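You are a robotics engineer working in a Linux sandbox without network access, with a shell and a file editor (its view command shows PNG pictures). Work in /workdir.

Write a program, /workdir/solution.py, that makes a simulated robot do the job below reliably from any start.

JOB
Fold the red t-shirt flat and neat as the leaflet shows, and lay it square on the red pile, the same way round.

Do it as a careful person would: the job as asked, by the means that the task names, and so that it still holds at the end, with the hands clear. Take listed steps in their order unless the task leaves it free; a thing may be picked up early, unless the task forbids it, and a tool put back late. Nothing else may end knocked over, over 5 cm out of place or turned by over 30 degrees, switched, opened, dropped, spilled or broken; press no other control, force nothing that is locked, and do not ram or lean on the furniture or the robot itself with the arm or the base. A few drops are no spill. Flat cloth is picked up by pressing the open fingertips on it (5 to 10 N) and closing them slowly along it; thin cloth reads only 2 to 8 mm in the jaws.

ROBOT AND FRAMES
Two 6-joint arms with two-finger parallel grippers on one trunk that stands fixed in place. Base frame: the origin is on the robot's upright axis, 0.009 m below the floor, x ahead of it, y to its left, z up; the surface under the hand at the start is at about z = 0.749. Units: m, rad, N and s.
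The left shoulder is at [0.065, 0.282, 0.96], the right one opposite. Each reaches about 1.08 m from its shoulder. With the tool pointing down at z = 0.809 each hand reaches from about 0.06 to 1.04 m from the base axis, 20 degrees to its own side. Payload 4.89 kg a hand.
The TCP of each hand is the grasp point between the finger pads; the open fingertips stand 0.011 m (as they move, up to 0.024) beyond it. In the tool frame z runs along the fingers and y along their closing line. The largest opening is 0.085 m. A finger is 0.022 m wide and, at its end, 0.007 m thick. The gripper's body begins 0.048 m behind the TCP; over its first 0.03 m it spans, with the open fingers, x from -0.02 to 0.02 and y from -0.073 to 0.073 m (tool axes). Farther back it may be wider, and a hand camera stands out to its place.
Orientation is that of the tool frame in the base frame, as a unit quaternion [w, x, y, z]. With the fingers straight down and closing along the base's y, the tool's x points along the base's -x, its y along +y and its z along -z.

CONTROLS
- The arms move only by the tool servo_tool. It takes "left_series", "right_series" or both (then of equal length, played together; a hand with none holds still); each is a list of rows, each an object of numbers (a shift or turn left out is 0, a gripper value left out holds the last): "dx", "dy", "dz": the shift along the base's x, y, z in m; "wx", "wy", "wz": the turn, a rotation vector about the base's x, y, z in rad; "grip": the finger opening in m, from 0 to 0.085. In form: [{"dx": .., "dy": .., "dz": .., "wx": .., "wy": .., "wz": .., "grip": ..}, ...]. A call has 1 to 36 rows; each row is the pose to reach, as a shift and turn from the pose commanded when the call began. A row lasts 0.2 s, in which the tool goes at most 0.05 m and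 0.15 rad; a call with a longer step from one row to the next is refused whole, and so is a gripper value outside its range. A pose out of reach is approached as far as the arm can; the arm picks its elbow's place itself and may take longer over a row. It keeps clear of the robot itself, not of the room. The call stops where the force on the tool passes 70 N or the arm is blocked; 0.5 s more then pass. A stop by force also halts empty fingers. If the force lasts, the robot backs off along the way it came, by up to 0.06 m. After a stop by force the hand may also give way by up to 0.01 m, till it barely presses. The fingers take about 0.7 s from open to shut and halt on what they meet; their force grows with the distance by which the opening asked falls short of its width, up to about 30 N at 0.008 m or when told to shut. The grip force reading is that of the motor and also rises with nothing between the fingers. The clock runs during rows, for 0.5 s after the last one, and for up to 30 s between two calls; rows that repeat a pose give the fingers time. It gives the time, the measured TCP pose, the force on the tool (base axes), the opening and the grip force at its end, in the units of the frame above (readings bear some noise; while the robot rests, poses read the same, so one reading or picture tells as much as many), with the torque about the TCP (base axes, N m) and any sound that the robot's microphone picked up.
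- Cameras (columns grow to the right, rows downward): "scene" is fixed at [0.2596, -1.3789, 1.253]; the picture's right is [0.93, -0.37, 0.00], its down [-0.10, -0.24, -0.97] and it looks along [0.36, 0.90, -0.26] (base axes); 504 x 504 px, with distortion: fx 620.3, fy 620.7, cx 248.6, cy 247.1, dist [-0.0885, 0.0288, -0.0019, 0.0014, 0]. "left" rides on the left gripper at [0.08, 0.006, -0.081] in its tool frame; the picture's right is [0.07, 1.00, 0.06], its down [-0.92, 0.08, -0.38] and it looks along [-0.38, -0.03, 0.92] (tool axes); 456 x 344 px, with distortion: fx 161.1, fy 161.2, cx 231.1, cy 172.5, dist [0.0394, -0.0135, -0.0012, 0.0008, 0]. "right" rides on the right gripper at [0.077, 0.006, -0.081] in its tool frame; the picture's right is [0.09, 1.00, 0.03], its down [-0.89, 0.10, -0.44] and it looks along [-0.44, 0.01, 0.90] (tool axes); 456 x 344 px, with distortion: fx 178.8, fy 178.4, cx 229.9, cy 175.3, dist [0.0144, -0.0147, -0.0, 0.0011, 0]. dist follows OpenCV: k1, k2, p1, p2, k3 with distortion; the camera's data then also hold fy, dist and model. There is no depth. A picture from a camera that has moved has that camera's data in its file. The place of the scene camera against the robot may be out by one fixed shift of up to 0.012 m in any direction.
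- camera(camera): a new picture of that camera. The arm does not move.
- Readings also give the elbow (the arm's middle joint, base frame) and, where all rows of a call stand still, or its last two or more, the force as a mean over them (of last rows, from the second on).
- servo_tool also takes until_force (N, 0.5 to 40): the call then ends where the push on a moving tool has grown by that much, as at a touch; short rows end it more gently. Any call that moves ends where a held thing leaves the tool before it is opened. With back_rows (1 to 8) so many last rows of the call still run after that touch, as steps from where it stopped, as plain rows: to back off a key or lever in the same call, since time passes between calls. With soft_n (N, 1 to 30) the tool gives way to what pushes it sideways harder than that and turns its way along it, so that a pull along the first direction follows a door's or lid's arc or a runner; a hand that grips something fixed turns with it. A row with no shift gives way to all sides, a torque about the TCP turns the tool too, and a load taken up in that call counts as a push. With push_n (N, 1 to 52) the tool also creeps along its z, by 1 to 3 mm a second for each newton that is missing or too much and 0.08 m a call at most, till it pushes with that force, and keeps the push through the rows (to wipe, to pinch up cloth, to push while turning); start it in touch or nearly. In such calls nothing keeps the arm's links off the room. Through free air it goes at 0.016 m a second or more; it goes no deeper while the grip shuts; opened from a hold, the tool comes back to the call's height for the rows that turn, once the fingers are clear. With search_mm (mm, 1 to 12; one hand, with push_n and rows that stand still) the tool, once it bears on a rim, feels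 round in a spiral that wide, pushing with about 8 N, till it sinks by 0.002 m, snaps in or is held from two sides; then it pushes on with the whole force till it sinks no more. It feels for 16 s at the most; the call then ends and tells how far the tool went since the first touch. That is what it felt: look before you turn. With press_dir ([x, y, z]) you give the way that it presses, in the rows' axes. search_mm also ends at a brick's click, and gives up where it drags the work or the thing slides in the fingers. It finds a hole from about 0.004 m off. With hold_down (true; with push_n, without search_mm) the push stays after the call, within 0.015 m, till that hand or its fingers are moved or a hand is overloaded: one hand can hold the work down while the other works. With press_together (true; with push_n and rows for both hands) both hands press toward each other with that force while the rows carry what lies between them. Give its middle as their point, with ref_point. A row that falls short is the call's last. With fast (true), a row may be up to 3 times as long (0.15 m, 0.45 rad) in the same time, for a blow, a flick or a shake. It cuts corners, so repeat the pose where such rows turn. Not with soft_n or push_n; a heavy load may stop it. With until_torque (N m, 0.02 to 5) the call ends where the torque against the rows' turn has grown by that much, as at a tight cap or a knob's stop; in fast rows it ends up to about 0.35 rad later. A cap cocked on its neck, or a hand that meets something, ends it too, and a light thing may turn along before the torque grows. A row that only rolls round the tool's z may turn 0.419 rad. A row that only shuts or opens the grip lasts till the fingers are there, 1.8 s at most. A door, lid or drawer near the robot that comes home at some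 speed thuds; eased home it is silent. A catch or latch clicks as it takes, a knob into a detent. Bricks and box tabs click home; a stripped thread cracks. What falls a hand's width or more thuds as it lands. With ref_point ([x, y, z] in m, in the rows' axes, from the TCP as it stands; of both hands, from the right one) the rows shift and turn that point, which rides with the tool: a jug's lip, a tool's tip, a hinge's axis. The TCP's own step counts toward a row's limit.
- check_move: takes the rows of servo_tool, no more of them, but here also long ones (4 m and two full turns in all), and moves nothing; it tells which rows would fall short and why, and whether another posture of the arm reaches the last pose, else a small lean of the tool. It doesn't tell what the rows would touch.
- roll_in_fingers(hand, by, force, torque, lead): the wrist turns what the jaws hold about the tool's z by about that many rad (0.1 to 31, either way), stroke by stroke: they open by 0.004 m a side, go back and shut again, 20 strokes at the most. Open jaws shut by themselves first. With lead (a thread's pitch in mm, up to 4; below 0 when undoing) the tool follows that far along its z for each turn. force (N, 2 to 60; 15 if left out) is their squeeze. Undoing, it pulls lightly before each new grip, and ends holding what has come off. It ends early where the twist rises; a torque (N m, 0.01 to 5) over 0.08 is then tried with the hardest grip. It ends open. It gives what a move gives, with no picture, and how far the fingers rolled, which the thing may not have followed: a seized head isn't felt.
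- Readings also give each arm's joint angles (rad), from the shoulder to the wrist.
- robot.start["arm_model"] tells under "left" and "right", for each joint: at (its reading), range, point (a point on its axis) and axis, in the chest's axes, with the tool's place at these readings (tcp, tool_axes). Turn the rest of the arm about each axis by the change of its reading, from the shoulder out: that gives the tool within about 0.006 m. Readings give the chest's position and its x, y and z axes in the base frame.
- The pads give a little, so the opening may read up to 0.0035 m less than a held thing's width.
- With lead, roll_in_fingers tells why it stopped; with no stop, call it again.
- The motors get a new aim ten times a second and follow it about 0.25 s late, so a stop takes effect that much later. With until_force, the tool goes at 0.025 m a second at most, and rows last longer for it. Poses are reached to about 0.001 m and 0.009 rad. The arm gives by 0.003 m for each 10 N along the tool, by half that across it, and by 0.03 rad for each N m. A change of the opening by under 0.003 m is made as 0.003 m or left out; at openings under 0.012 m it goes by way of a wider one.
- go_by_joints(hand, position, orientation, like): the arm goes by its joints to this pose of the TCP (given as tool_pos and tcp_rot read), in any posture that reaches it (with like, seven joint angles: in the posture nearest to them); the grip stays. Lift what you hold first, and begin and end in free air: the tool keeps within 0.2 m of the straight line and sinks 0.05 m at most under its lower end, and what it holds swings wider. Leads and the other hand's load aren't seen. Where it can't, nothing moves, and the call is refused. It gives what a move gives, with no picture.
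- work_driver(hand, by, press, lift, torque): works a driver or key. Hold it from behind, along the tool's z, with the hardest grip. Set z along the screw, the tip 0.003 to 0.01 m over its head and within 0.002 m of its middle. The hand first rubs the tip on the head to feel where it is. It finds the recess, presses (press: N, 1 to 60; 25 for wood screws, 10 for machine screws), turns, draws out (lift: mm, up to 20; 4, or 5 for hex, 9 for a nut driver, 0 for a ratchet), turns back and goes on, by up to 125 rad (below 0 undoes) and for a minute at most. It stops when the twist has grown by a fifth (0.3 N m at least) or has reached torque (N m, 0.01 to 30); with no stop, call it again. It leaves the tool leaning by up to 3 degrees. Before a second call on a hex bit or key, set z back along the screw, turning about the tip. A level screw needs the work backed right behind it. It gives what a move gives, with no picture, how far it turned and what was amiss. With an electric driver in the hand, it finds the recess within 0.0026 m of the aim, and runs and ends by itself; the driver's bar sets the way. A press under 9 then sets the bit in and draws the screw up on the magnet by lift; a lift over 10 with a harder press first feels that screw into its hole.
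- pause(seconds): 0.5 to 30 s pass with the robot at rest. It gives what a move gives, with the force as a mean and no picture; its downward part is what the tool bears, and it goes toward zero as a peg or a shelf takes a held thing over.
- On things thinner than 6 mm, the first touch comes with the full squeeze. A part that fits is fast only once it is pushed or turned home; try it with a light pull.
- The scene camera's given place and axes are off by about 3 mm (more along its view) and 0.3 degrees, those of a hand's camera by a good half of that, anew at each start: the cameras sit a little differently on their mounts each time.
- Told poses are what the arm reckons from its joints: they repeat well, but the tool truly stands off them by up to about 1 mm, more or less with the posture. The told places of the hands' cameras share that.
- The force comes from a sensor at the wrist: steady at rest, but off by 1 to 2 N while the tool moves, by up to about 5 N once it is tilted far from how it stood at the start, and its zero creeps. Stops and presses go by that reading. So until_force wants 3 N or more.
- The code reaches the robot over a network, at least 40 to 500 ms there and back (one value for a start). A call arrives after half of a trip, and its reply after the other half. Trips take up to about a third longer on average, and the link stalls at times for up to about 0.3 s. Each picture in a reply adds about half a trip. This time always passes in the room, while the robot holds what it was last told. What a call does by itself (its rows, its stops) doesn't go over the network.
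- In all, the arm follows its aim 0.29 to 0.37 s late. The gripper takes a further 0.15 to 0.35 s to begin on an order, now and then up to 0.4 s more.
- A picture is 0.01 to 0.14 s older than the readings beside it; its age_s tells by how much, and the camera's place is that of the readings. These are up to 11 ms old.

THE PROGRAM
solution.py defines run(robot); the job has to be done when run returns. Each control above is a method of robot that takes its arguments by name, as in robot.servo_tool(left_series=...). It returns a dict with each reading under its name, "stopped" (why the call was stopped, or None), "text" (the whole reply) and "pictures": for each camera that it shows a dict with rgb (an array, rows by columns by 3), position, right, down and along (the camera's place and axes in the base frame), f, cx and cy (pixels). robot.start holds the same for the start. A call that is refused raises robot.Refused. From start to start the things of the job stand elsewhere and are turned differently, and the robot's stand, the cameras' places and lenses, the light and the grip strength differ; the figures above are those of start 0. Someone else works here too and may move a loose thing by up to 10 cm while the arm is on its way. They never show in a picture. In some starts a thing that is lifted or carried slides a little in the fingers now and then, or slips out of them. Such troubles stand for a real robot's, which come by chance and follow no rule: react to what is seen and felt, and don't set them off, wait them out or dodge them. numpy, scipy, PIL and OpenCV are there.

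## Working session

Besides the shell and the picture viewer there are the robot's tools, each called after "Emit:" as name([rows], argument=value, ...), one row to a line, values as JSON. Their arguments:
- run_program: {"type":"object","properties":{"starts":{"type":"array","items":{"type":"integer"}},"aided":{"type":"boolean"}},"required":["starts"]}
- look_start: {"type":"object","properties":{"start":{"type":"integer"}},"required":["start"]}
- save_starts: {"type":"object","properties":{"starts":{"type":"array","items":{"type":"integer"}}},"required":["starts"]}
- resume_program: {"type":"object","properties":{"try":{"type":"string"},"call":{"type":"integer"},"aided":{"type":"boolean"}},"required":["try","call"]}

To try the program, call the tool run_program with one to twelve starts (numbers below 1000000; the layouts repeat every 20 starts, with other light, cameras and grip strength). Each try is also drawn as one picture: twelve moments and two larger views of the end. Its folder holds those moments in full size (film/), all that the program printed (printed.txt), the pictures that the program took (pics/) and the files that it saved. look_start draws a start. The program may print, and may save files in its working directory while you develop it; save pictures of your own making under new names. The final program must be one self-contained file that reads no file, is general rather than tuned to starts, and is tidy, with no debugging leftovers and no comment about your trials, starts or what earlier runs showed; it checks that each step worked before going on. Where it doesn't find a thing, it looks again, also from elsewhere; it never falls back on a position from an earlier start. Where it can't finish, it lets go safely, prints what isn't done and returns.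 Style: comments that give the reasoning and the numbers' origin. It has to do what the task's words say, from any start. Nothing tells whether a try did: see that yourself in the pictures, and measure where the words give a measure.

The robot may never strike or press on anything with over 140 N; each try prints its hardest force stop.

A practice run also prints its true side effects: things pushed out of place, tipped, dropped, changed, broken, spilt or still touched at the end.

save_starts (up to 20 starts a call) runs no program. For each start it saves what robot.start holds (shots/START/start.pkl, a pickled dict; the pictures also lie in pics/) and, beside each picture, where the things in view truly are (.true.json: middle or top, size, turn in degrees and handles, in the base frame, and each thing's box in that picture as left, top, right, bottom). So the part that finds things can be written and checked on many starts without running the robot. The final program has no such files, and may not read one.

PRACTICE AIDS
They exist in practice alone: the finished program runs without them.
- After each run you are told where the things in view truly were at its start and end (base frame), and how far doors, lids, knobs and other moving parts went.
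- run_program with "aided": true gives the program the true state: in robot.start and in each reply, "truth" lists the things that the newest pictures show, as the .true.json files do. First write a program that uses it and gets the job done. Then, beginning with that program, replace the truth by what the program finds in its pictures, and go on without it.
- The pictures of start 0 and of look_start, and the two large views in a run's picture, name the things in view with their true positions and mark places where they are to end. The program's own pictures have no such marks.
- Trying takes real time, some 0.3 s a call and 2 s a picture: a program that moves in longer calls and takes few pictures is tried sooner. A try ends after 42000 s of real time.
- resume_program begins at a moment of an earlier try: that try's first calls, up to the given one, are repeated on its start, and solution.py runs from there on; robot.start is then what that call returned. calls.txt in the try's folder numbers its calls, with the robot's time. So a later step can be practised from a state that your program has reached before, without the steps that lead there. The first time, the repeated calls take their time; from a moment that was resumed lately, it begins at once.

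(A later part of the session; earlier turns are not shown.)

```bash
cd /workdir && cat src/c_arms.py
```

```text
# ---------------------------------------------------------------- the arms' shape and reach
#
# A pose is six numbers: the place of the shut fingertips, the yaw of the line along which
# the fingers close (0: along y), and the level direction in which the fingers lean, as long
# as their angle from the vertical. Blending such numbers never winds the wrist the long way.

# Lengths between the joint axes, from robot.start['arm_model'].
UPPER_ARM, FOREARM, WRIST_INSET, WRIST_LINK, WRIST_TO_TCP = 0.425, 0.392, 0.134, 0.100, 0.242
TCP_TO_TIP = 0.024
REACH = UPPER_ARM + FOREARM - 0.008     # short of the straight elbow, where the arm crawls
ROLL_RANGE = 2.9                        # the last joint ends at 3.05 rad
BALLS = np.array([0.06, 0.06, 0.06, 0.07, 0.07, 0.05, 0.05, 0.05,    # upper arm, elbow, forearm
                  0.06, 0.06, 0.06, 0.05, 0.045,                     # wrist and gripper body
                  0.03, 0.026, 0.026, 0.02])                         # camera, knuckles, fingers
# The robot keeps an arm 3 cm off the other's upper arm, and a gripper 5.5 cm.
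GUARD = np.outer(np.arange(len(BALLS)) < 4, np.where(np.arange(len(BALLS)) < 11, 0.03, 0.055))
NEAREST = BALLS + BALLS[:, None] + np.maximum(GUARD, GUARD.T)
UP = np.array([0, 0, 1.0])


def rotation_of(poses):
    flat = poses.reshape(-1, 6)
    lean = Rotation.from_rotvec(np.c_[flat[:, 5], -flat[:, 4], np.zeros(len(flat))])
    turned = (lean * Rotation.from_rotvec(flat[:, 3:4] * UP)).as_matrix()
    return (turned * [-1, 1, -1]).reshape(poses.shape[:-1] + (3, 3))


def pose_from(tcp, rotation):
    fingers = rotation[:, 2]
    slope = np.hypot(*fingers[:2])
    pose = np.r_[tcp + TCP_TO_TIP * fingers, 0, fingers[:2] * np.arctan2(slope, -fingers[2]) / max(slope, 1e-9)]
    rest = rotation_of(pose).T @ rotation
    pose[3] = -angle_of(rest[:, 0])
    return pose


def pose_at(xy, z, closing, lean=(0, 0)):
    """The pose with the fingertips at a place, closing along a level direction."""
    return np.r_[xy, z, angle_of(closing) - np.pi / 2, lean]


def raised(pose, by):
    return pose + np.r_[0, 0, by, 0, 0, 0]


def withdrawn(poses):
    """Where hands go after letting go: back along their fingers, then up."""
    back = np.array(poses)
    back[..., :3] -= 0.045 * rotation_of(back)[..., 2]
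    return np.stack([back, raised(back, 0.08)], -2)


def tip_rise(opening):
    """How far open fingertips stand back from shut ones: 13 mm wide open, on 57 mm links."""
    return 0.057 - np.sqrt(0.057 ** 2 - (opening / 2 - 0.0063) ** 2)


class Arm:
    """Where an arm's links are in a pose, elbow up."""

    def __init__(self, hand, start):
        self.side = SIDE[hand]
        self.base = np.add(start['arm_model'][hand]['point'][0], start['chest position'])

    def shape(self, poses):
        """Middles of balls that cover the arm, its overreach, and its joints' spare travel."""
        rotation = rotation_of(poses)
        tool_x, tool_y, tool_z = np.moveaxis(rotation, -1, 0)
        tip = poses[..., :3]
        wrist = tip - (WRIST_TO_TCP + TCP_TO_TIP) * tool_z
        out = wrist - self.base
        radius = np.maximum(np.hypot(out[..., 0], out[..., 1]), 0.14)
        bearing = np.arctan2(out[..., 1], out[..., 0]) + self.side * np.arcsin(WRIST_INSET / radius)
        ahead = np.stack([np.cos(bearing), np.sin(bearing), 0 * bearing], -1)
        across = np.cross(UP, ahead)
        link = np.cross(tool_z, across)
        off_singular = np.linalg.norm(link, axis=-1)
        link /= np.maximum(off_singular, 1e-6)[..., None]
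        knee = wrist - WRIST_LINK * link
        run, rise = ((knee - self.base) * ahead).sum(-1), knee[..., 2] - self.base[2]
        span = np.hypot(run, rise)
        lift = np.arctan2(rise, run) + np.arccos(np.clip(
            (UPPER_ARM ** 2 + span ** 2 - FOREARM ** 2) / (2 * UPPER_ARM * span), -1, 1))
        upper = UPPER_ARM * (np.cos(lift)[..., None] * ahead + np.sin(lift)[..., None] * UP)
        inset = -self.side * WRIST_INSET * across
        elbow, end = self.base + upper, knee - inset
        balls = [self.base + inset + f * upper for f in (0.05, 0.38, 0.7, 1)]
        balls += [elbow + f * (end - elbow) for f in (0, 0.25, 0.5, 0.75, 1)]
        balls += [knee, wrist, tip - 0.19 * tool_z, tip - 0.12 * tool_z, tip - 0.11 * tool_z + 0.085 * tool_x,
                  tip - 0.075 * tool_z + 0.04 * tool_y, tip - 0.075 * tool_z - 0.04 * tool_y, tip - 0.02 * tool_z]
        roll = np.arctan2((np.cross(link, tool_x) * tool_z).sum(-1), -(link * tool_x).sum(-1))
        wound = poses[..., 3] - bearing
        roll = wound + wrap(roll - wound)
        balls = np.stack(balls, -2)
        off_trunk = np.hypot(balls[..., 0], balls[..., 1]) - BALLS - np.where(balls[..., 2] < 1.1, 0.1, 0.04)
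        spare = np.minimum.reduce([span - 0.25, radius - 0.25, 0.3 * (off_singular - 0.45),
                                   0.3 * (ROLL_RANGE - np.abs(roll)), off_trunk.min(-1)])
        return balls, span - REACH, spare

    def drawn_in(self, poses, margin=0):
        """The poses, each brought toward the shoulder by as much as it is out of reach."""
        poses = np.array(poses, float)
        for _ in range(4):
            out = poses[..., :2] - self.base[:2]
            over = np.maximum(self.shape(poses)[1] + margin, 0)
            poses[..., :2] -= out * (over / np.linalg.norm(out, axis=-1))[..., None]
        return poses


def gap_between(balls, other):
    apart = np.sqrt(np.abs((balls ** 2).sum(-1)[..., :, None] + (other ** 2).sum(-1)[..., None, :]
                           - 2 * balls @ np.swapaxes(other, -1, -2)))
    return (apart - NEAREST).min((-1, -2))


class Room:
    """What has been found out about the table and the things on it."""

    def __init__(self):
        self.z = ROUGH_TABLE_Z
        self.table = self.leaflet = self.pile = None
        self.pile_height = 0.065

    def gap(self, balls):
        """The least clearance of an arm from the things; fingers may touch table and pile."""
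        height = balls[..., 2] - self.z
        gap = (height - BALLS)[..., :-1].min(-1) + 0.015
        if self.pile:
            apart = np.maximum(self.pile.outside(balls), height - self.pile_height + 0.015)
            gap = np.minimum(gap, (apart - BALLS)[..., :-1].min(-1))
            # Tall furniture stands 0.12 m beyond the table's end that is farther from the pile;
            # beside the robot its handles halve that distance.
            ahead, aside = np.moveaxis(self.table.local(balls), -1, 0)
            beyond = -np.sign(self.table.local(self.pile.centre)[1]) * aside - TABLE_SIZE[1] / 2
            gap = np.minimum(gap, (np.where(ahead < -0.55, 0.06, 0.12) - beyond - BALLS).min(-1))
        if self.leaflet:
            behind_foot = self.leaflet.local(balls)[..., 0] + LEAFLET_SIZE[0] / 2
            off_face = (height * LEAFLET_LEAN - behind_foot * LEAFLET_HEIGHT) / np.hypot(LEAFLET_LEAN, LEAFLET_HEIGHT)
            apart = np.maximum.reduce([self.leaflet.outside(balls), height - LEAFLET_HEIGHT, off_face])
            gap = np.minimum(gap, (apart - BALLS).min(-1) - 0.015)
        return gap

    def free(self, points):
        """How far points on the table are from its rim, the pile and the leaflet."""
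        return np.minimum.reduce([-self.table.outside(points), self.pile.outside(points),
                                  self.leaflet.outside(points) - 0.01])

    def spots(self, margin):
        """Places on the table, 3 cm apart, with that much free room around them."""
        spots = self.table.world(lattice(*(np.arange(-size / 2, size / 2, 0.03) for size in TABLE_SIZE)))
        return spots[self.free(spots) > margin]


# ---------------------------------------------------------------- choosing hands and leans

IMPOSSIBLE = 100.0
LEVEL_LEANS = np.radians([0, 8, -8, 16, -16, 24, -24, 32, -32])
FREE_LEANS = np.array([[0, 0]] + [np.radians(tilt) * heading(a) for tilt in (12, 25, 40, 58)
                                  for a in np.radians(np.arange(0, 360, 36))])
LONGEST_LEAN = np.arctan2(WRIST_TO_TCP + TCP_TO_TIP, WRIST_LINK)    # puts the hand in line with the arm
STRETCHES = np.array([0.25, 0.45, 0.6, 0.75, 0.88, 1])              # shares of the way to that lean


def tightness(gap):
    """The cost of a clearance: nothing from 4 cm on, and prohibitive below zero."""
    return np.where(gap < 0, IMPOSSIBLE * (1 - gap), (np.maximum(0.04 - gap, 0) / 0.04) ** 2)


class Planner:
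    """Fits wished-for tracks of poses to the arms.

    Fingers that press on the table must both touch it, so in a track's `pressed` stages a
    hand may lean only about its closing line; in the others any way. A hand may also be
    turned by half a turn, and by `turns` where the closing line is not critical.
    """

    def __init__(self, arms, room):
        self.arms, self.room = arms, room

    def choices(self, hand, tracks, pressed, turn):
        """For tracks (..., stage, 6): poses (..., stage, lean, 6), their balls and their costs."""
        arm = self.arms[hand]
        tracks = np.array(tracks, float)
        yaw = np.unwrap(tracks[..., 3], axis=-1) + turn
        out = tracks[..., :2] - arm.base[:2]
        wound = yaw - np.arctan2(out[..., 1], out[..., 0]) - 0.2 * arm.side
        middle = (wound.max(-1, keepdims=True) + wound.min(-1, keepdims=True)) / 2
        tracks[..., 3] = yaw + wrap(middle) - middle
        longest = LONGEST_LEAN * out / np.linalg.norm(out, axis=-1, keepdims=True) - tracks[..., 4:]
        leans = np.concatenate([np.broadcast_to(FREE_LEANS, tracks.shape[:-1] + FREE_LEANS.shape),
                                STRETCHES[:, None] * longest[..., None, :]], -2)
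        level = np.resize(LEVEL_LEANS, leans.shape[-2])[:, None]
        weight = np.ones((tracks.shape[-2], 1))
        for stage in pressed:
            leans[..., stage, :, :] = level * np.moveaxis(heading(tracks[..., stage, 3]), 0, -1)[..., None, :]
            weight[stage] = 8
        poses = np.repeat(tracks[..., None, :], leans.shape[-2], -2)
        poses[..., 4:] += leans
        balls, over, spare = arm.shape(poses)
        gap = np.minimum.reduce([self.room.gap(balls), spare, -4 * over])
        return poses, balls, tightness(gap) + weight * (leans ** 2).sum(-1)

    def rough_cost(self, tracks, pressed=(0,)):
        """The cost of many sets of tracks (set, track, stage, 6), the arms taken one by one."""
        cost = {hand: np.min([self.choices(hand, tracks, pressed, turn)[2].min(-1).sum(-1)
                              for turn in (0, np.pi)], 0) for hand in HANDS}
        return np.min([sum(cost[hand][:, k] for k, hand in enumerate(order))
                       for order in itertools.permutations(HANDS, np.shape(tracks)[1])], 0)

    def plan(self, tracks, pressed=(0,), turns=(0,), orders=None, held=False):
        """The cheapest way to follow one or two tracks: its cost, and poses for each hand.

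        `orders` lists which hands may take the tracks. With `held`, the yaws stay as given.
        """
        best = (np.inf, None)
        for order in orders or itertools.permutations(HANDS, len(tracks)):
            ways = []
            for hand, track in zip(order, tracks):
                found = [(3 * turn ** 2, *self.choices(hand, track, pressed, turn + half))
                         for turn in turns for half in ((0,) if held else (0, np.pi))]
                ways.append([(way[0] + way[3].min(-1).sum(), *way) for way in found])
            for pair in sorted(itertools.product(*ways), key=lambda pair: sum(way[0] for way in pair))[:12]:
                if sum(way[0] for way in pair) >= best[0] or best[1] and max(way[0] for way in pair) > IMPOSSIBLE:
                    break
                cost, poses = self.together(order, [way[2:] for way in pair])
                cost += sum(way[1] for way in pair)
                if cost < best[0]:
                    best = (cost, dict(zip(order, poses)))
        return best

    def gap(self, order, poses):
        """The least clearance of these hands in poses (hand, ..., 6), from all that limits them."""
        shapes = [self.arms[hand].shape(part) for hand, part in zip(order, poses)]
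        gaps = [np.minimum.reduce([self.room.gap(balls), spare, -4 * over]) for balls, over, spare in shapes]
        return np.minimum.reduce(gaps + [gap_between(shapes[0][0], other[0]) for other in shapes[1:]])

    def together(self, order, ways):
        """Stage by stage, the leans that keep the arms apart, on the way too, and change least."""
        total, chosen = 0, []
        extra = np.zeros((len(ways), 1, 2))
        stages = len(ways[0][0])
        for stage in range(stages):
            poses, balls, costs = (np.array([way[k][stage] for way in ways]) for k in range(3))
            leans = poses[..., 4:] - poses[:, :1, 4:]
            costs += 0.5 * ((leans - extra) ** 2).sum(-1)
            for thorough in (False, True):
                if thorough:
                    joint = costs[0] if len(ways) == 1 else (
                        costs[0][:, None] + costs[1] + tightness(gap_between(balls[0][:, None], balls[1])))
                    picks = np.array(np.unravel_index(np.argsort(joint, axis=None)[:40], joint.shape))
                else:
                    picks = costs.argmin(1, keepdims=True)
                ends = np.take_along_axis(poses, picks[..., None], 1)[:, :, None]
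                before = chosen[-1][:, None, None] if chosen else ends
                passed = before + (ends - before) * np.linspace(0.2, 1, 5)[:, None]
                if chosen and stage == stages - 1:
                    away = [self.arms[hand].drawn_in(withdrawn(end[:, 0]), 0.01) for hand, end in zip(order, ends)]
                    passed = np.concatenate([passed, away], 2)
                gap = self.gap(order, passed).min(-1)
                cost = np.take_along_axis(costs, picks, 1).sum(0) + tightness(gap)
                if gap[0] > 0.035 or costs.min(1).max() > IMPOSSIBLE:
                    break
            total += cost.min()
            extra = np.take_along_axis(leans, picks[:, cost.argmin(), None, None], 1)
            chosen.append(ends[:, cost.argmin(), 0])
            if total > IMPOSSIBLE:
                break
        return total, np.swapaxes(chosen, 0, 1)


# ---------------------------------------------------------------- moving and looking

ROW_SHIFT, ROW_TURN, CALL_ROWS = 0.044, 0.14, 36      # just inside servo_tool's limits
WIDE_OPEN = 0.085
PRESS_N = 7                                           # the task asks for 5 to 10 N on cloth


class Hands:
    """The robot's controls in terms of poses."""

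    def __init__(self, robot, room):
        self.robot, self.room = robot, room
        self.arms = {hand: Arm(hand, robot.start) for hand in HANDS}
        self.pose = {}
        self.note(robot.start)
        # A picture is clear from its top edge to the fingertips, 30 degrees ahead of the tool's
        # axis. This is how far ahead of that axis the middle of the clear part lies.
        self.squint = {}
        for hand in HANDS:
            camera = robot.start['pictures'][hand]
            pitch = np.arcsin(-rotation_of(self.pose[hand])[:, 0] @ camera['along'])
            self.squint[hand] = (np.radians(30) + pitch - np.arctan2(camera['cy'], camera['f'])) / 2

    def note(self, reply):
        self.reply = reply
        for hand in HANDS:
            rotation = Rotation.from_quat(np.roll(reply[hand + '_tcp_rot'], -1)).as_matrix()
            # Of the yaws a whole turn apart, only one lies within the last joint's range.
            pose = pose_from(np.array(reply[hand + '_tool_pos']), rotation)
            poses = pose + np.outer((0, 1, -1), (0, 0, 0, 2 * np.pi, 0, 0))
            self.pose[hand] = poses[self.arms[hand].shape(poses)[2].argmax()]

    def width(self, hand):
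        return self.reply[hand + '_width']

    def force(self, hand):
        return np.array(self.reply[hand + '_ft_force'])

    def home(self, hand):
        """Where a hand waits: as far out to its own side as the room allows."""
        arm = self.arms[hand]
        poses = np.array([np.r_[arm.base + [0.42, aside * arm.side, 0.17], 0, 0, 0]
                          for aside in np.arange(0.03 if self.room.pile else -WRIST_INSET, -0.26, -0.02)])
        return poses[np.minimum(self.room.gap(arm.shape(poses)[0]), 0.04).argmax()]

    def blend(self, tracks, pace=ROW_SHIFT):
        """Poses row by row from where the hands are through the stages of their tracks."""
        stops = np.array([np.vstack([self.pose[hand], track]) for hand, track in tracks.items()])
        paces = np.broadcast_to(pace, stops.shape[1] - 1)
        rows = []
        for k, step in enumerate(paces):
            leg = stops[:, k + 1] - stops[:, k]
            turn = np.hypot(leg[:, 3], np.linalg.norm(leg[:, 4:], axis=1)).max() * 1.15
            count = int(np.ceil(max(np.linalg.norm(leg[:, :3], axis=1).max() / step,
                                    turn / (ROW_TURN * max(1, step / ROW_SHIFT)), 1)))
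            rows += [stops[:, k] + leg * (n + 1) / count for n in range(count)]
        return dict(zip(tracks, np.swapaxes(rows, 0, 1)))

    def play(self, rows, grip=None, **options):
        """Run rows of poses; `grip` is one opening or one for each row. True if a touch ended it."""
        count = len(next(iter(rows.values())))
        for first in range(0, count, CALL_ROWS):
            part = slice(first, first + CALL_ROWS)
            series = {}
            for hand, poses in rows.items():
                poses = np.vstack([self.pose[hand], poses[part]])
                rotation = rotation_of(poses)
                tcp = poses[:, :3] - TCP_TO_TIP * rotation[:, :, 2]
                steps = np.c_[tcp[1:] - tcp[0], Rotation.from_matrix(rotation[1:] @ rotation[0].T).as_rotvec()]
                if grip is not None:
                    steps = np.c_[steps, np.broadcast_to(grip, count)[part]]
                series[hand + '_series'] = [dict(zip(('dx', 'dy', 'dz', 'wx', 'wy', 'wz', 'grip'), step))
                                            for step in steps.tolist()]
            try:
                self.note(self.robot.servo_tool(**series, **options))
            except self.robot.Refused as refusal:
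                raise Setback(f'a move was refused: {refusal}')
            stopped = self.reply['stopped']
            if stopped and 'as much as was asked' in stopped:
                return True
            if stopped:
                raise Setback(stopped)
            short = max(np.linalg.norm(self.pose[hand][:3] - poses[part][-1][:3]) for hand, poses in rows.items())
            if short > 0.015 and 'push_n' not in options:
                raise Setback(f'a hand fell short by {short:.3f} m')
        return False

    def follow(self, tracks, pace=ROW_SHIFT, grip=None, **options):
        if np.max(pace) > ROW_SHIFT:
            options['fast'] = True
        return self.play(self.blend(tracks, pace), grip, **options)

    def clearance(self, rows):
        """The least gap along rows of poses, for the arms against each other and the things."""
        shapes = [self.arms[hand].shape(np.atleast_2d(rows.get(hand, self.pose[hand]))) for hand in HANDS]
        return min(gap_between(shapes[0][0], shapes[1][0]).min(),
                   *(min(self.room.gap(balls).min(), spare.min() + 0.02) for balls, _, spare in shapes))

    def go(self, goals, grip=None, then=None):
        """Bring empty hands to poses through free air. A hand with no goal makes way, also for
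        the tracks `then` that are to follow."""
        goals = dict(goals)
        for hand in HANDS:
            if hand not in goals:
                other, = goals
                ahead = self.blend({other: np.vstack([goals[other], *(then or {}).values()])})[other]
                crowded = gap_between(self.arms[other].shape(ahead)[0], self.arms[hand].shape(self.pose[hand])[0])
                goals[hand] = self.home(hand) if crowded.min() < 0.08 else self.pose[hand]
        best = (-np.inf, None)
        for height, *styles in itertools.product((0.13, 0.34), *[('direct', 'early', 'late', 'by home')] * 2):
            tracks = {}
            for hand, style in zip(HANDS, styles):
                leave, arrive = (raised(pose, max(0, self.room.z + height - pose[2]))
                                 for pose in (self.pose[hand], goals[hand]))
                middle = {'direct': (leave + arrive) / 2, 'early': arrive, 'late': leave,
                          'by home': self.home(hand)}[style]
                tracks[hand] = [leave, middle, arrive, goals[hand]]
            rows = {hand: self.arms[hand].drawn_in(poses) for hand, poses in self.blend(tracks, 0.04).items()}
            worth = min(self.clearance(rows), 0.03) - 2e-4 * len(rows['left'])
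            if worth > best[0]:
                best = (worth, rows)
        if self.clearance(best[1]) < min(self.clearance({}), 0) - 0.015:
            log('noway', self.pose, goals, self.clearance(best[1]), self.clearance(goals))
            raise Setback('no clear way for the hands')
        self.play(best[1], grip)

    def picture(self, hand):
        """A picture from a hand's camera, with a mask of what the robot itself hides in it."""
        picture = dict(self.robot.camera(camera=hand)['pictures'][hand])
        rows, cols = picture['rgb'].shape[:2]
        pixels = np.stack(np.meshgrid(np.arange(1.5, cols, 4), np.arange(1.5, rows, 4)), -1)
        lens = np.array([[picture['f'], 0, picture['cx']], [0, picture.get('fy', picture['f']), picture['cy']], [0, 0, 1]])
        flat = cv2.undistortPoints(pixels.reshape(-1, 1, 2), lens, np.array(picture.get('dist', (0,) * 5), float))[:, 0]
        rays = np.c_[flat, np.ones(len(flat))] @ np.array([picture['right'], picture['down'], picture['along']])
        rays /= np.linalg.norm(rays, axis=1, keepdims=True)
        # Its own fingers hide all beyond the line from the lens over the fingertips' edge.
        rotation = rotation_of(self.pose[hand])
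        to_edge = (self.pose[hand][:3] - picture['position']) @ rotation + [0.015, 0, 0.002]
        in_tool = rays @ rotation
        hidden = in_tool[:, 0] * to_edge[2] < in_tool[:, 2] * to_edge[0]
        for other in HANDS:
            balls = self.arms[other].shape(self.pose[other])[0] - picture['position']
            for ball, radius in list(zip(balls, BALLS + 0.025))[:9 if other == hand else None]:
                hidden |= rays @ ball > np.sqrt(max(ball @ ball - radius ** 2, 0))
        picture['hidden'] = cv2.resize(hidden.reshape(pixels.shape[:2]).astype(np.uint8), (cols, rows),
                                       interpolation=cv2.INTER_NEAREST)
        return picture

    def viewpoint(self, hand, target, height, over=None):
        """A pose from which a hand's camera sees the target from as nearly above `over` as the
        arm allows, and its cost."""
        arm = self.arms[hand]
        over = target if over is None else over
        out = unit(over - arm.base[:2])
        back, turn, tilt, higher = lattice(np.arange(-0.06, 0.7, 0.03), np.radians([0, 25, -25, 50, -50]),
                                           np.radians([0, 7]), [0, 0.08, 0.16]).reshape(-1, 4).T
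        lens = np.c_[over - back[:, None] * out, self.room.z + height + higher]
        yaw = angle_of(out) + turn
        aim = target - lens[:, :2]
        slope = np.maximum(np.linalg.norm(aim, axis=1), 1e-6)
        lean = aim * (np.arctan2(slope, height + higher) / slope)[:, None] + (heading(yaw) * (tilt - self.squint[hand])).T
        poses = np.c_[lens, yaw, lean]
        poses[:, :3] += rotation_of(poses) @ [-0.078, 0, 0.105]
        balls, too_far, spare = arm.shape(poses)
        cost = (0.1 * tightness(np.minimum.reduce([self.room.gap(balls), spare, -4 * too_far]))
                + np.abs(back) + 0.02 * np.abs(turn) + 0.3 * tilt + 0.6 * higher)
        return cost.min(), poses[cost.argmin()]

    def look(self, target, height, over=None, hands=HANDS):
        """A picture of a place on the table, taken by the hand that has the better view."""
        views = {hand: self.viewpoint(hand, target, height, over) for hand in hands}
        hand = min(views, key=lambda hand: views[hand][0] + 0.05 * np.linalg.norm(views[hand][1][:3] - self.home(hand)[:3]))
        goals = {other: self.home(other) for other in HANDS}
        goals[hand] = views[hand][1]
        self.go(goals)
        return self.picture(hand)
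```

```bash
cd /workdir && cat src/e_scout.py src/f_moves.py src/dev.py src/x2.py src/x6.py; cat mock.py mockall.sh lg.sh
```

```text
# ---------------------------------------------------------------- finding the things

PINCH_OPENING = 0.044
CLOTH_HEIGHT = 0.004           # the level of a flat shirt's rim: two layers


class Scout:
    """Looks and feels, and keeps the room's description up to date."""

    def __init__(self, hands, planner):
        self.hands, self.planner, self.room = hands, planner, hands.room
        self.shirt_at = self.pile_print = None

    def survey(self):
        """Find the heap, the pile, the table and the leaflet, keeping above the leaflet's height."""
        hands, room = self.hands, self.room
        pictures, shirts = [], []
        for ahead, aside in ((0.5, 0.22), (0.68, 0.25), (0.95, 0.3), (0.6, 0.6), (1.0, 0.0)):
            hands.go({hand: hands.viewpoint(hand, np.array([ahead, aside * SIDE[hand] - 0.1]), 0.65,
                                            np.array([0.65, 0.3 * SIDE[hand] - 0.05]))[1] for hand in HANDS}, WIDE_OPEN)
            pictures += [hands.picture(hand) for hand in HANDS]
            shirts = find_shirts(pictures, room.z) if len(pictures) > 4 else []
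            if len(shirts) == 2:
                break
        else:
            raise GiveUp('the shirt and the pile were not both found')
        pictures.append(hands.robot.camera(camera='scene')['pictures']['scene'])
        for felt in (False, True):
            room.table = find_table(pictures, room.z, shirts[0])
            room.leaflet = find_leaflet(pictures, room.z, room.table)
            shirts = find_shirts(pictures[:-1], room.z, room.table)
            if len(shirts) < 2 or not room.leaflet:
                raise GiveUp('the things on the table were not all found')
            self.shirt_at, room.pile = shirts[0], Frame(shirts[1], room.table.angle, (0.28, 0.28))
            if not felt:
                spots = room.spots(0.08)
                apart = np.linalg.norm(spots - self.shirt_at, axis=1)
                room.z = self.feel(spots[apart > 0.3], apart[apart > 0.3], room.z)
        room.pile_height = self.feel(room.pile.world([(0, 0), (-0.04, 0)]), [0, 0.1], room.z + room.pile_height) - room.z
        self.measure_pile()

    def feel(self, spots, dislike, rough_z):
        """The height of the surface, by a touch at the handiest of some spots."""
        tracks = np.array([[[pose_at(spot, rough_z + 0.03, (0, 1))]] for spot in spots])
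        cost, plan = self.planner.plan(tracks[np.argmin(self.planner.rough_cost(tracks) + dislike)])
        if cost > IMPOSSIBLE:
            raise GiveUp('the table or the pile is out of reach')
        (hand, (pose,)), = plan.items()
        self.hands.go({hand: pose}, PINCH_OPENING)
        touched = self.hands.follow({hand: [raised(pose, -0.065)]}, 0.002, until_force=4)
        # A leaning finger touches with the corner of its 22 mm wide tip.
        lean = np.linalg.norm(pose[4:])
        z = self.hands.pose[hand][2] + tip_rise(PINCH_OPENING) - 0.011 * np.sin(lean)
        self.hands.follow({hand: [raised(pose, 0.06)]})
        if not touched:
            raise GiveUp('no surface was felt where one was seen')
        return z

    def sight_pile(self):
        room = self.room
        for height, back in ((0.48, 0), (0.6, 0.05), (0.7, 0.15)):
            picture = self.hands.look(room.pile.centre, height, room.pile.centre - back * room.table.axes[0])
            found = find_pile(picture, room.z + room.pile_height - 0.005, room.pile.centre)
            if found:
                return found
        raise Setback('the pile was not recognised')

    def measure_pile(self):
        self.room.pile, self.pile_print = self.sight_pile()

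    def shirt_in(self, pictures):
        """The shirt in these pictures or None, and places at its rim that they do not show."""
        room = self.room
        grid = Grid(self.shirt_at, 0.6, 0.002)
        within = (room.table.outside(grid.xy) < 0.03) & (room.leaflet.outside(grid.xy) > 0)
        common, count, printed = cloth_from_above(grid, pictures, room.z + CLOTH_HEIGHT, within)
        common = ndimage.binary_opening(common & (room.pile.outside(grid.xy) > 0.012), iterations=2)
        found = blobs(ndimage.binary_fill_holes(common), 0.012 / grid.cell ** 2)
        if not found:
            return None, []
        mask = max(found, key=np.sum)
        return Sight(grid, mask, printed), grid.xy[ndimage.binary_dilation(mask, iterations=4) & (count == 0)]

    def sight_shirt(self):
        """The whole shirt, from above and from either side, so that only its footprint counts."""
        hands, table = self.hands, self.room.table
        for target in (self.shirt_at, *table.world([(-0.1, 0.3), (-0.1, 0), (0.15, 0.2)])):
            self.shirt_at = target
            pictures = [hands.look(target, 0.62)]
            sight, unseen = self.shirt_in(pictures)
            if sight:
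                break
        else:
            raise GiveUp('the shirt is not on the table')
        self.shirt_at = sight.centre
        radius = np.linalg.norm(sight.rim - sight.centre, axis=1).max()
        for hand in HANDS:
            over = sight.centre + [0, SIDE[hand] * min(radius + 0.03, 0.2)]
            pictures.append(hands.look(sight.centre, min(0.2 + 1.2 * radius, 0.55), over, [hand]))
        for _ in range(4):
            sight, unseen = self.shirt_in(pictures)
            if not sight:
                break
            if not len(unseen):
                self.shirt_at = sight.centre
                return sight
            pictures.append(hands.look(unseen[len(unseen) // 2], 0.55))
        raise Setback('the shirt could not be seen whole')

    def still_there(self, sight, hand, spot):
        """Whether the hand's camera shows the cloth around a spot as it was sighted."""
        grid = Grid(spot, 0.3, 0.002)
        colours, shown = grid.draw(self.hands.picture(hand), self.room.z + CLOTH_HEIGHT)
        depth = sight.grid.read(sight.depths, grid.xy)
        bare = shown & (depth < 0) & (self.room.free(grid.xy) > 0)
        if bare.sum() < 1000:
            return True        # the other hand is in the way, and its own camera will tell
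        seen = cloth(balanced(colours, bare))
        near = shown & (np.linalg.norm(grid.xy - spot, axis=-1) < 0.06)
        inside, beside = seen[near & (depth > 0.005)], seen[near & (np.abs(depth + 0.011) < 0.005)]
        log('still', inside.mean().round(2), beside.sum() / max(beside.size, 1))
        # High folds hide some of the table beside the rim, so that test is the milder one.
        return inside.sum() >= 0.9 * inside.size and beside.sum() <= 0.75 * beside.size


# ---------------------------------------------------------------- the tracks of each step
#
# Each step is laid out in the shirt's frame, so that it can be tried on paper for any place
# on the table. A track begins where the finger on the cloth stands during the pinch.

BITE = 0.025                   # from the cloth's edge to that finger
LAYER = 0.0028                 # fingertips on the flat shirt's two layers stand 5.6 mm high
SLOPE_SHARE = 0.55
HANG = LENGTH + 0.035          # held this high by any edge, the shirt clears the table
LET_GO_LEAN = np.radians(35)   # fingers that point back along the cloth leave its edge flat
CREASE_OPENING = 0.056         # the eight layers of the last crease bulge further out
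CREASE_HELD = 0.022            # how far that crease comes to lie behind the fingertips


def pinch_pose(spot, z, inward, layers=2, opening=PINCH_OPENING):
    """Open fingers with one tip on a spot of the cloth. They lean so that the other tip,
    beyond the cloth's edge, is just clear of the table."""
    slope = (SLOPE_SHARE * layers * LAYER) / opening
    return pose_at(spot - inward * opening / 2, z + 0.005, inward, slope * inward)


def carried(before, after, stages):
    """Stages between two pairs of poses, in which the pair turns about its middle as one body."""
    pairs = np.array([before, after])
    middles = pairs[..., :2].mean(1, keepdims=True)
    pairs[..., :2] -= middles
    turn = wrap(angle_of(pairs[1, 0]) - angle_of(pairs[0, 0]))
    pairs[1, :, 3] = pairs[0, :, 3] + turn + wrap(pairs[1, :, 3] - pairs[0, :, 3] - turn)
    poses = np.zeros((2, stages, 6))
    for k, share in enumerate(np.linspace(0, 1, stages + 2)[1:-1]):
        for pair, middle, weight, angle in zip(pairs, middles, (1 - share, share), turn * np.array([share, share - 1])):
            axes = Frame((0, 0), angle).axes
            poses[:, k] += weight * np.c_[middle + pair[:, :2] @ axes, pair[:, 2], pair[:, 3] + angle, pair[:, 4:] @ axes]
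    return poses


def joined(first, second, stages=3):
    """Two pairs of tracks, with the carry from the one to the other."""
    first, second = np.array(first), np.array(second)
    return np.concatenate([first, carried(first[:, -1], second[:, 0], stages), second], 1)


def lay_tracks(frame, z, span=2 * (HALF_WIDTH - BITE), closing=((1, 0), (1, 0))):
    """Lay the hanging shirt down a 45 degree slope, so that it trails behind the hands."""
    end = BITE - TOP
    stages = ((end + HANG, HANG, 0), (end + HANG / 2, HANG / 2, 0), (end + 0.05, 0.045, 0.7), (end, 0.016, 0.7))
    return [[pose_at(frame.world((along, side * span / 2)), z + height, across @ frame.axes,
                     share * LET_GO_LEAN * frame.axes[0]) for along, height, share in stages]
            for side, across in zip((1, -1), closing)]


def fold_tracks(spots, landings, z, layers, stages):
    """Carry cloth over a crease. The arc is a quarter flatter than a circle, or it would lift the crease."""
    return [[pinch_pose(spot, z, unit(landing - spot), layers)]
            + [pose_at(spot + (landing - spot) * (1 - np.cos(np.pi * share)) / 2,
                       z + 0.005 + share * (2 * layers * LAYER + 0.003)
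                       + 0.375 * np.linalg.norm(landing - spot) * np.sin(np.pi * share),
                       landing - spot, share * LET_GO_LEAN * unit(spot - landing))
               for share in np.linspace(0, 1, stages)[1:]] for spot, landing in zip(spots, landings)]


def within_edges(sight, spot, *outward):
    """The spot, moved till it is one bite from the true edges in these directions."""
    for direction in outward if sight else ():
        spot = sight.edge(spot, direction) - BITE * direction
    return spot


def side_tracks(frame, z, side, sight=None, stages=3, second=False):
    """One hand takes the hem's corner, the other the cuff near its upper corner.

    The second crease is measured from where the first truly lies, so that they run parallel.
    """
    up, out = frame.axes * [[1], [side]]
    hem, cuff = frame.world(HALF_OUTLINE[[0, 3]] * [1, side])
    if sight:
        cuff = sight.rim[np.argmax(sight.rim @ (out + 0.25 * up))]
    spots = np.array([within_edges(sight, hem + BITE * (up - out), out, -up),
                      within_edges(sight, cuff - 0.012 * up, out) - (0 if sight else BITE) * out])
    opposite = frame.world(frame.local(spots) * [1, 0] - [0, side * CREASE])
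    if second:
        opposite = np.array([sight.edge(point, -out) for point in opposite])
    return fold_tracks(spots, 2 * (opposite + FOLDED_SIZE[1] * out) - spots, z, 2, stages)


def hem_tracks(frame, z, sight=None, stages=3):
    """Both hands take the hem by the creases; it ends just past the collar's top, as the front half
    gains 1 cm when the shirt is turned over."""
    spots = np.array([within_edges(sight, frame.world((BITE - TOP, side * (CREASE - BITE))),
                                   side * frame.axes[1], -frame.axes[0]) for side in (1, -1)])
    landings = frame.world(np.c_[np.full(2, TOP + 0.008 - BITE), frame.local(spots)[:, 1]])
    return fold_tracks(spots, landings, z, 4, stages)


def lift_tracks(frame, z, sight=None):
    """Peel the folded shirt off the table by its last crease, where the fingers clamp the flaps too."""
    up, left = frame.axes
    spots = [within_edges(sight, frame.world((BITE, side * (CREASE - BITE))), -up, side * left) for side in (1, -1)]
    return [[pinch_pose(spot, z, up, 4, CREASE_OPENING)]
            + [pose_at(spot + along * up, z + height, up) for along, height in ((0.04, 0.13), (0.16, 0.3))]
            for spot in spots]


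def pile_tracks(pile, z, span=2 * (CREASE - BITE)):
    """Draw the hanging shirt from the pile's far edge to its near one, which turns it over."""
    hang = FOLDED_SIZE[0] - CREASE_HELD
    stages = ((hang - 0.11, hang + 0.03, 0), (hang + 0.01, hang + 0.018, 0), (hang / 2 + 0.005, hang / 2 + 0.014, 0.3),
              (0.025, 0.04, 0.85), (0, 0.02, 1))
    return [[pose_at(pile.world((CREASE_HELD - FOLDED_SIZE[0] / 2 + along, side * span / 2)), z + height,
                     -pile.axes[0], share * 0.5 * LET_GO_LEAN * pile.axes[0]) for along, height, share in stages]
            for side in (-1, 1)]


def slide_tracks(frame, goal, z, spots):
    """Fingertips that press on these spots of the shirt shift and turn it into another frame."""
    turn = wrap(goal.angle - frame.angle)
    frames = [Frame(frame.centre + share * (goal.centre - frame.centre), frame.angle + share * turn)
              for share in np.linspace(0, 1, 5)]
    return [[pose_at(at.world(spot), z + 0.005, at.axes[1]) for at in frames] for spot in spots]

# ---------------- development only
import os, time, pickle, builtins
_LOG = open('log.txt', 'w')
def log(*a):
    with np.printoptions(precision=3, suppress=True, linewidth=200):
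        builtins.print(*a, file=_LOG, flush=True)
try: START = int(os.getcwd().split('start')[-1].split('_')[0])
except ValueError: START = 0
class Spy:
    def __init__(s, robot):
        s.r = robot; s.start = robot.start; s.Refused = robot.Refused; s.n = 0; s.t0 = time.time(); s.truth = None; s.all = []; s.t = 0
    def camera(s, camera):
        r = s.r.camera(camera=camera); s.n += 1
        s.all = r.get('truth', [])
        for t in s.all:
            if t['name'] == 'red t-shirt' and t != s.truth:
                new = s.truth is None or t['own_corners'] != s.truth['own_corners']
                s.truth = t
                if new: log(f'#{s.n}   truth', t['own_corners'], t['neck'], t['top_z'], t['lies_open'])
        return r
    def servo_tool(s, **k):
        import sys
        f = sys._getframe(1); names = []
        while f and len(names) < 2:
            if f.f_code.co_name not in ('play', 'follow'): names.append(f.f_code.co_name)
            f = f.f_back
        r = s.r.servo_tool(**k); s.n += 1
        if names[0] != 'go' or r['stopped']:
            log(f"#{s.n} [{time.time()-s.t0:.0f} t={r['time']} +{r['time']-s.t:.1f}] {names[0]}", *[f"{h[0]}:{np.round(r[h+'_tool_pos'],3).tolist()} F{r[h+'_ft_force']} w{r[h+'_width']} g{r[h+'_finger_force']}".replace(', ', ' ') for h in HANDS if h+'_series' in k], (r['stopped'] or '')[11:75])
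        s.t = r['time']
        return r
    def __getattr__(s, name):
        s.n += 1
        return getattr(s.r, name)
_pic = Hands.picture
def _picture(self, hand):
    p = _pic(self, hand)
    os.makedirs('pk', exist_ok=True); pickle.dump(p, open(f'pk/{self.robot.n:03d}_{hand}.pkl', 'wb'))
    return p
Hands.picture = _picture
def mvs(job, centre, z, name, hand='right'):
    h = job.hands; pics = []
    for d in ((0, 0), (0.1, 0.02), (0.02, 0.11), (-0.11, 0.03), (-0.02, -0.11)):
        pics.append(h.look(centre - [0.03, 0], z - job.room.z + 0.26, centre + d, [hand]))
    pickle.dump((pics, centre, z, h.robot.all), open(name + '.mvs', 'wb'))

VARIANT = {}
def _trace(cls, name):
    f = getattr(cls, name)
    def g(self, *a, **k):
        log(f'>> {name} cpu={time.process_time():.0f}')
        return f(self, *a, **k)
    setattr(cls, name, g)
for _n in ('shake_out','draw_near','lay_by_hem','bring_within_reach','fold_side','fold_hem','put_on_pile','put_down','draw_pile','push_pile_back'): _trace(Job,_n)
_sight = Scout.sight_shirt
def _s(self):
    r = self.hands.robot
    s = _sight(self)
    pickle.dump((self.room.z, s.rim, s.pizza, r.truth), open(f'pk/{r.n:03d}.sight', 'wb')); log('sight', r.n, s.centre, round(s.area, 4))
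    self.count = getattr(self, 'count', 0) + 1
    if time.time() - r.t0 > LIMIT or self.count > 14: raise GiveUp('time')
    return s
Scout.sight_shirt = _s
_let = Fingers.let_go
def _l(self, holders):
    for h in self.holding(): self.hands.robot.camera(camera=h)
    _let(self, holders)
Fingers.let_go = _l
def print(*a): log('PRINT', *a); builtins.print(str(a[-1])[-60:])
LIMIT = 3600
_pd = Job.put_down
def _p(self):
    self.fails = getattr(self, 'fails', 0) + 1
    for h in HANDS: self.hands.robot.camera(camera=h)
    if self.fails > 3: raise GiveUp('fails')
    _pd(self)
Job.put_down = _p
_mp = Scout.measure_pile
def _m(self):
    _mp(self); r = self.room; f = lambda F: (F.centre, F.angle)
    log('pile', self.hands.robot.n, r.pile.centre, round(np.degrees(r.pile.angle), 1), r.pile.size, round(r.pile_height, 4), [(t['centre'], t['yaw'] + 90) for t in self.hands.robot.all if t['name'].startswith('folded')])
    if not os.path.exists('room.pkl'): pickle.dump(dict(z=r.z, table=f(r.table), leaflet=f(r.leaflet), pile=f(r.pile), pile_height=r.pile_height, heap=(self.shirt_at, 0)), open('room.pkl', 'wb'))
Scout.measure_pile = _m
def run(robot):
    job = Job(Spy(robot))
    try:
        job.do()
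        job.hands.robot.camera(camera='scene')
        pickle.dump((job.room.pile.centre, job.room.pile.angle, job.room.pile.size, job.scout.pile_print), open('pile.pkl', 'wb'))
        mvs(job, job.room.pile.centre, job.room.z + job.room.pile_height, 'end')
        job.room.pile_height += 0.025
        job.scout.measure_pile()
        if job.pile_home: job.push_pile_back()
        job.hands.go({h: job.hands.home(h) for h in HANDS})
        job.hands.robot.camera(camera='scene')
    except (GiveUp, Setback) as why: print('Not done', why)

import glob
CFG = {}
exec(open('/workdir/cfg.py').read())
def load_job(robot):
    job = Job(Spy(robot)); R = pickle.load(open('/workdir/rooms.pkl', 'rb'))[ROOM]; r = job.room
    r.z = R['z']; r.table = Frame(*R['table'], TABLE_SIZE); r.leaflet = Frame(*R['leaflet'], LEAFLET_SIZE); r.pile = Frame(*R['pile'], (.23, .21)); r.pile_height = .06
    job.scout.shirt_at = np.array(FRAME[:2]); job.frame = Frame(FRAME[:2], np.radians(FRAME[2])); job.laid = True
    sight = job.scout.shirt_in([pickle.load(open(glob.glob(f'/workdir/{SRC}/pk/{n:03d}_*.pkl')[0], 'rb')) for n in PICS])[0]
    return job, sight
def run(robot):
    job, sight = load_job(robot)
    try: experiment(job, sight)
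    except Setback as e:
        log('SETBACK', e); print('SETBACK', e)
        for c in ('scene', *HANDS): job.hands.robot.camera(camera=c)
"""kinematic stand-in for the robot: python3 mock.py ROOM [START]"""
import sys,os,pickle,time
i=int(sys.argv[1]); st=sys.argv[2] if len(sys.argv)>2 else str(i)
R=pickle.load(open('/workdir/rooms.pkl','rb'))[i]; S0=pickle.load(open('/workdir/shots/2/start.pkl','rb'))
d=f'/workdir/mk/m_start{st}'; os.system(f'rm -rf {d}'); os.makedirs(d); os.chdir(d)
exec(compile(open('/workdir/solution.py').read(),'/workdir/solution.py','exec'))
SEEN=set()
def pf(p,R,y):
    q=pose_from(p,R); q[3]=y+wrap(q[3]-y); return q
def warn(*a):
    f=sys._getframe(2); n=[]
    while f: n.append(f.f_code.co_name); f=f.f_back
    k=(a[0],*[x for x in n if x not in('servo_tool','play','follow','g')][:3])
    if k not in SEEN: SEEN.add(k); builtins.print(*a,*k[1:])
class Mock:
    class Refused(Exception): pass
    def __init__(s):
        s.start=S0; s.p={h:np.array(S0[h+'_tool_pos']) for h in HANDS}; s.R={h:Rotation.from_quat(np.roll(S0[h+'_tcp_rot'],-1)).as_matrix() for h in HANDS}
        s.w={h:.085 for h in HANDS}; s.f={h:0 for h in HANDS}; s.t=0; s.awake=0; s.hold={}; s.arms={h:Arm(h,S0) for h in HANDS}; s.yaw={h:0 for h in HANDS}
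        g=lattice(np.arange(-.3,.3,.003),np.arange(-.3,.3,.003)).reshape(-1,2); poly=OUTLINE[::4].astype('f4')
        s.M=g[[cv2.pointPolygonTest(poly,tuple(q),False)>0 for q in g]]
        v=TOP-s.M[:,0]; s.pr=(v>.103)&(np.abs(s.M[:,1])<(0.2-v)*.44)|(np.abs(v-.235)<.014)&(np.abs(s.M[:,1])<.063); s.up=np.ones(len(s.M),bool); s.lay=np.zeros(len(s.M))
        s.X=Frame(R['heap'][0],R['heap'][1]-np.pi/2).world(s.M*[.3,.42]); s.heap=True; s.up[:]=False
        s.table=Frame(*R['table'],TABLE_SIZE); s.pile=Frame(*R['pile'],(.228,.205)); s.z=R['z']
    def tip(s,h): return s.p[h]+.024*s.R[h][:,2]
    def floor(s,h):
        t=s.tip(h); Rm=np.abs(s.R[h][2]); b=s.z+.06*(s.pile.outside(t)<-.02); on=np.linalg.norm(s.X-t[:2],axis=1).min()<.02
        return b+max(.006*on-Rm[1]*s.w[h]/2,Rm[1]*(s.w[h]/2+.007))+.011*Rm[0]-tip_rise(s.w[h])
    def reply(s,stopped=None):
        r={'time':round(s.t,1),'stopped':stopped,'text':''}
        for h in HANDS: r.update({h+'_tool_pos':s.p[h].round(4).tolist(),h+'_tcp_rot':np.roll(Rotation.from_matrix(s.R[h]).as_quat(),1).tolist(),h+'_ft_force':[0,0,s.f[h]],h+'_torque':[0,0,0],h+'_width':.0065 if h in s.hold else round(s.w[h],4),h+'_finger_force':20})
        return r
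    def servo_tool(s,left_series=None,right_series=None,fast=False,until_force=None,push_n=None,**k):
        ser={h:x for h,x in (('left',left_series),('right',right_series)) if x}; p0=dict(s.p); R0=dict(s.R); n=len(next(iter(ser.values()))); assert n<=36
        t0={h:s.tip(h) for h in ser}; stop=None; T=s.t
        for j in range(n):
            s.t+=.2
            for h,rows in ser.items():
                r=rows[j]; p=p0[h]+[r.get(c,0) for c in('dx','dy','dz')]; Rm=Rotation.from_rotvec([r.get(c,0) for c in('wx','wy','wz')]).as_matrix()@R0[h]
                m=3 if fast else 1
                if np.linalg.norm(p-s.p[h])>.05*m+.01*bool(push_n) or Rotation.from_matrix(Rm@s.R[h].T).magnitude()>.15*m: raise s.Refused(f'row {j} too long {np.linalg.norm(p-s.p[h])} {Rotation.from_matrix(Rm@s.R[h].T).magnitude()}')
                s.p[h],s.R[h]=p,Rm; s.w[h]=r.get('grip',s.w[h]); assert 0<=s.w[h]<=.085
                if s.tip(h)[2]<s.z+.02 and -.02<s.pile.outside(s.tip(h))<.015:
                    l=s.pile.local(s.tip(h)); ax=np.abs(l).argmax(); mv=-np.sign(l[ax])*s.pile.axes[ax]*(.015-s.pile.outside(s.tip(h))); s.pile.centre+=mv; s.X+=mv
                pen=s.floor(h)-s.tip(h)[2]; s.f[h]=0
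                if push_n or pen>0:
                    s.f[h]=7; s.p[h]=p+[0,0,pen]
                    if until_force: stop='as much as was asked'
                    elif pen>.004 and not push_n: warn('  !! pressed',h,round(pen,3))
            P={h:pf(s.p[h],s.R[h],s.yaw[h]) for h in HANDS}; s.yaw={h:P[h][3] for h in HANDS}; sh={h:s.arms[h].shape(P[h]) for h in HANDS}
            for h in ser:
                if sh[h][1]>.008 or sh[h][2]<-.04: warn('  !! reach',h,j,P[h].round(2),sh[h][1].round(3),sh[h][2].round(3))
            if gap_between(sh['left'][0],sh['right'][0])<-.01: warn('  !! arms',j,gap_between(sh['left'][0],sh['right'][0]).round(3))
            for h in ser:
                dist=np.linalg.norm(s.X-s.tip(h)[:2],axis=1)
                if s.w[h]<.002 and h not in s.hold and s.f[h] and dist.min()<.01: s.hold[h]=None; s.top=0; s.trail=[]
                if h in s.hold and push_n: s.hold[h]=(s.tip(h)[:2],P[h][3])
            if s.hold:
                mid=np.mean([s.tip(h) for h in s.hold],0); s.top=max(s.top,mid[2]-s.z); s.trail.append(mid)
                if until_force and len(s.hold)==2 and np.linalg.norm(s.tip('left')-s.tip('right'))>.46: stop='as much as was asked'
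                if all(s.w[h]>.01 for h in s.hold): s.release()
            if stop: break
        s.t+=.7
        if push_n and all(s.w[h]>.06 for h in ser):
            a=np.mean([t0[h] for h in ser],0)[:2]; b=np.mean([s.tip(h) for h in ser],0)[:2]; h=list(ser)[0]
            if s.pile.outside(a)<0: s.pile.centre+=b-a
            else: s.X=Frame(b,wrap(s.yaw[h]-pf(p0[h],R0[h],0)[3])).world(s.X-a)
        if s.hold or push_n or (not until_force and min(min(s.tip(h)[2],t0[h][2]) for h in ser)<s.z+.04): s.awake+=s.t-T
        return s.reply(stop)
    def release(s):
        A=np.array([v[0] for v in s.hold.values()]); B=np.array([s.tip(h)[:2] for h in s.hold]); tr=np.array(s.trail); a,b=A.mean(0),B.mean(0)
        if s.top>.3:
            back=unit(tr[np.flatnonzero(tr[:,2]>s.z+.2)[-1],:2]-b)
            if s.pile.outside(b)<0:
                u=unit(s.X.mean(0)-a); s.X=Frame(b,angle_of(back)).world(Frame(a,angle_of(u)).local(s.X)*[1,-1]); s.up=~s.up; s.lay=-s.lay
            elif s.heap:
                l=unit(s.tip('left')[:2]-s.tip('right')[:2]); v=TOP-.16-s.M[:,0]; s.X=b+np.abs(v)[:,None]*back+s.M[:,1:]*l*.95
                s.up=(v<0)^(left_of(back)@l<0); s.lay=s.up*1.; s.heap=False
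            else:
                l0=unit(A[0]-A[1]); u=left_of(l0); u*=np.sign((s.X.mean(0)-a)@u); l1=unit(B[0]-B[1]); k=np.linalg.norm(s.X-A[0],axis=1).argmin()
                s.up[:]=s.up[k]^((left_of(u)@l0)*(left_of(back)@l1)<0); s.lay[:]=0
                s.X=b+(s.M[:,:1]+TOP-.025)*back+s.M[:,1:]*np.sign(s.M[k,1])*l1
        elif s.top<.035: s.X=s.X+b-a
        else:
            u=unit(b-a); e=(s.X-(a+b)/2)@u; m=e<0; s.X[m]-=2*e[m,None]*u; s.up[m]=~s.up[m]; s.lay[m]=2*s.lay.max()+1-s.lay[m]
        s.hold={}
    def camera(s,camera):
        s.t+=.3
        h=camera if camera in HANDS else 'left'; p=dict(S0['pictures'][h]); R0=Rotation.from_quat(np.roll(S0[h+'_tcp_rot'],-1)).as_matrix(); D=s.R[h]@R0.T
        p['position']=s.p[h]+D@(np.array(p['position'])-S0[h+'_tool_pos']); p['dist']=[0]*5; p['fy']=p['f']
        for k in('right','down','along'): p[k]=D@p[k]
        u,v=np.meshgrid(np.arange(456),np.arange(344)); ray=((u-p['cx'])/p['f'])[...,None]*p['right']+((v-p['cy'])/p['f'])[...,None]*p['down']+p['along']
        hit=lambda z:(p['position']+ray*((z-p['position'][2])/np.minimum(ray[...,2:],-1e-3)))[...,:2]
        im=np.full((344,456,3),130,'u1'); q=hit(s.z+.055); im[s.pile.outside(q)<0]=(170,50,50); l=s.pile.local(q); vv=.114-l[...,0]; im[(vv>.103)&(np.abs(l[...,1])<(.2-vv)*.44)]=(230,200,80)
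        tex=np.zeros((600,600),'u1'); o=np.argsort(s.lay,kind='stable'); c=np.rint((s.X[o]+[0,1.2])/.004).astype(int); tex[c[:,1],c[:,0]]=1+(s.pr&s.up)[o]
        q=((hit(s.z+(.07 if s.pile.outside(s.X.mean(0))<0 else .004))+[0,1.2])/.004).astype('f4'); t=cv2.remap(cv2.medianBlur(tex,3),q,None,cv2.INTER_NEAREST); im[t==1]=(170,50,50); im[t==2]=(230,200,80)
        p['rgb']=im; return dict(s.reply(),pictures={camera:p})
def survey(self):
    r=self.room; r.z=R['z']; r.table=Frame(*R['table'],TABLE_SIZE); r.leaflet=Frame(*R['leaflet'],LEAFLET_SIZE); r.pile=Frame(*R['pile'],(.23,.21)); r.pile_height=.06; self.shirt_at=np.array(R['heap'][0]); self.measure_pile()
Scout.survey=survey
REC=[]
_play=Hands.play
def play(self,rows,grip=None,**o):
    r=_play(self,rows,grip,**o); REC.append((sys._getframe(1).f_code.co_name+'/'+sys._getframe(2).f_code.co_name,{h:(np.array([self.pose[h]]) if 'until_force' in o else v) for h,v in rows.items()},self.width('right'))); return r
Hands.play=play
m=Mock(); t0=time.time(); print=log
run(m); builtins.print('room',i,'sim',round(m.t),'awake',round(m.awake),'cpu',round(time.time()-t0),'on pile',m.pile.local(m.X).min(0).round(3),m.pile.local(m.X).max(0).round(3))
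pickle.dump(REC,open('rec.pkl','wb'))
export OMP_NUM_THREADS=1 OPENBLAS_NUM_THREADS=1; cd /workdir
echo "$@" | xargs -n1 -P2 sh -c 'timeout 500 python3 mock.py $0 > mk/$0.out 2>&1'
for i in "$@"; do tail -3 mk/$i.out | cut -c1-200; echo '   ' $(grep '>>' mk/m_start$i/log.txt | cut -d' ' -f2 | cut -c1-9) $(grep -m1 'fit ((), F' mk/m_start$i/log.txt|cut -c16-); grep -h 'Trying\|Not done' mk/m_start$i/log.txt | sort | uniq -c | head -3|cut -c1-150; done
#!/bin/bash
# compact log: lg.sh run start
grep -v '^still\| press \| feel \|truth' runs/$1_start$2/log.txt | sed -E 's/ F\[[^]]*\]//g; s/ g[0-9.]+//g; s/ t=[0-9.]+//' | cut -c1-${3:-170}
```

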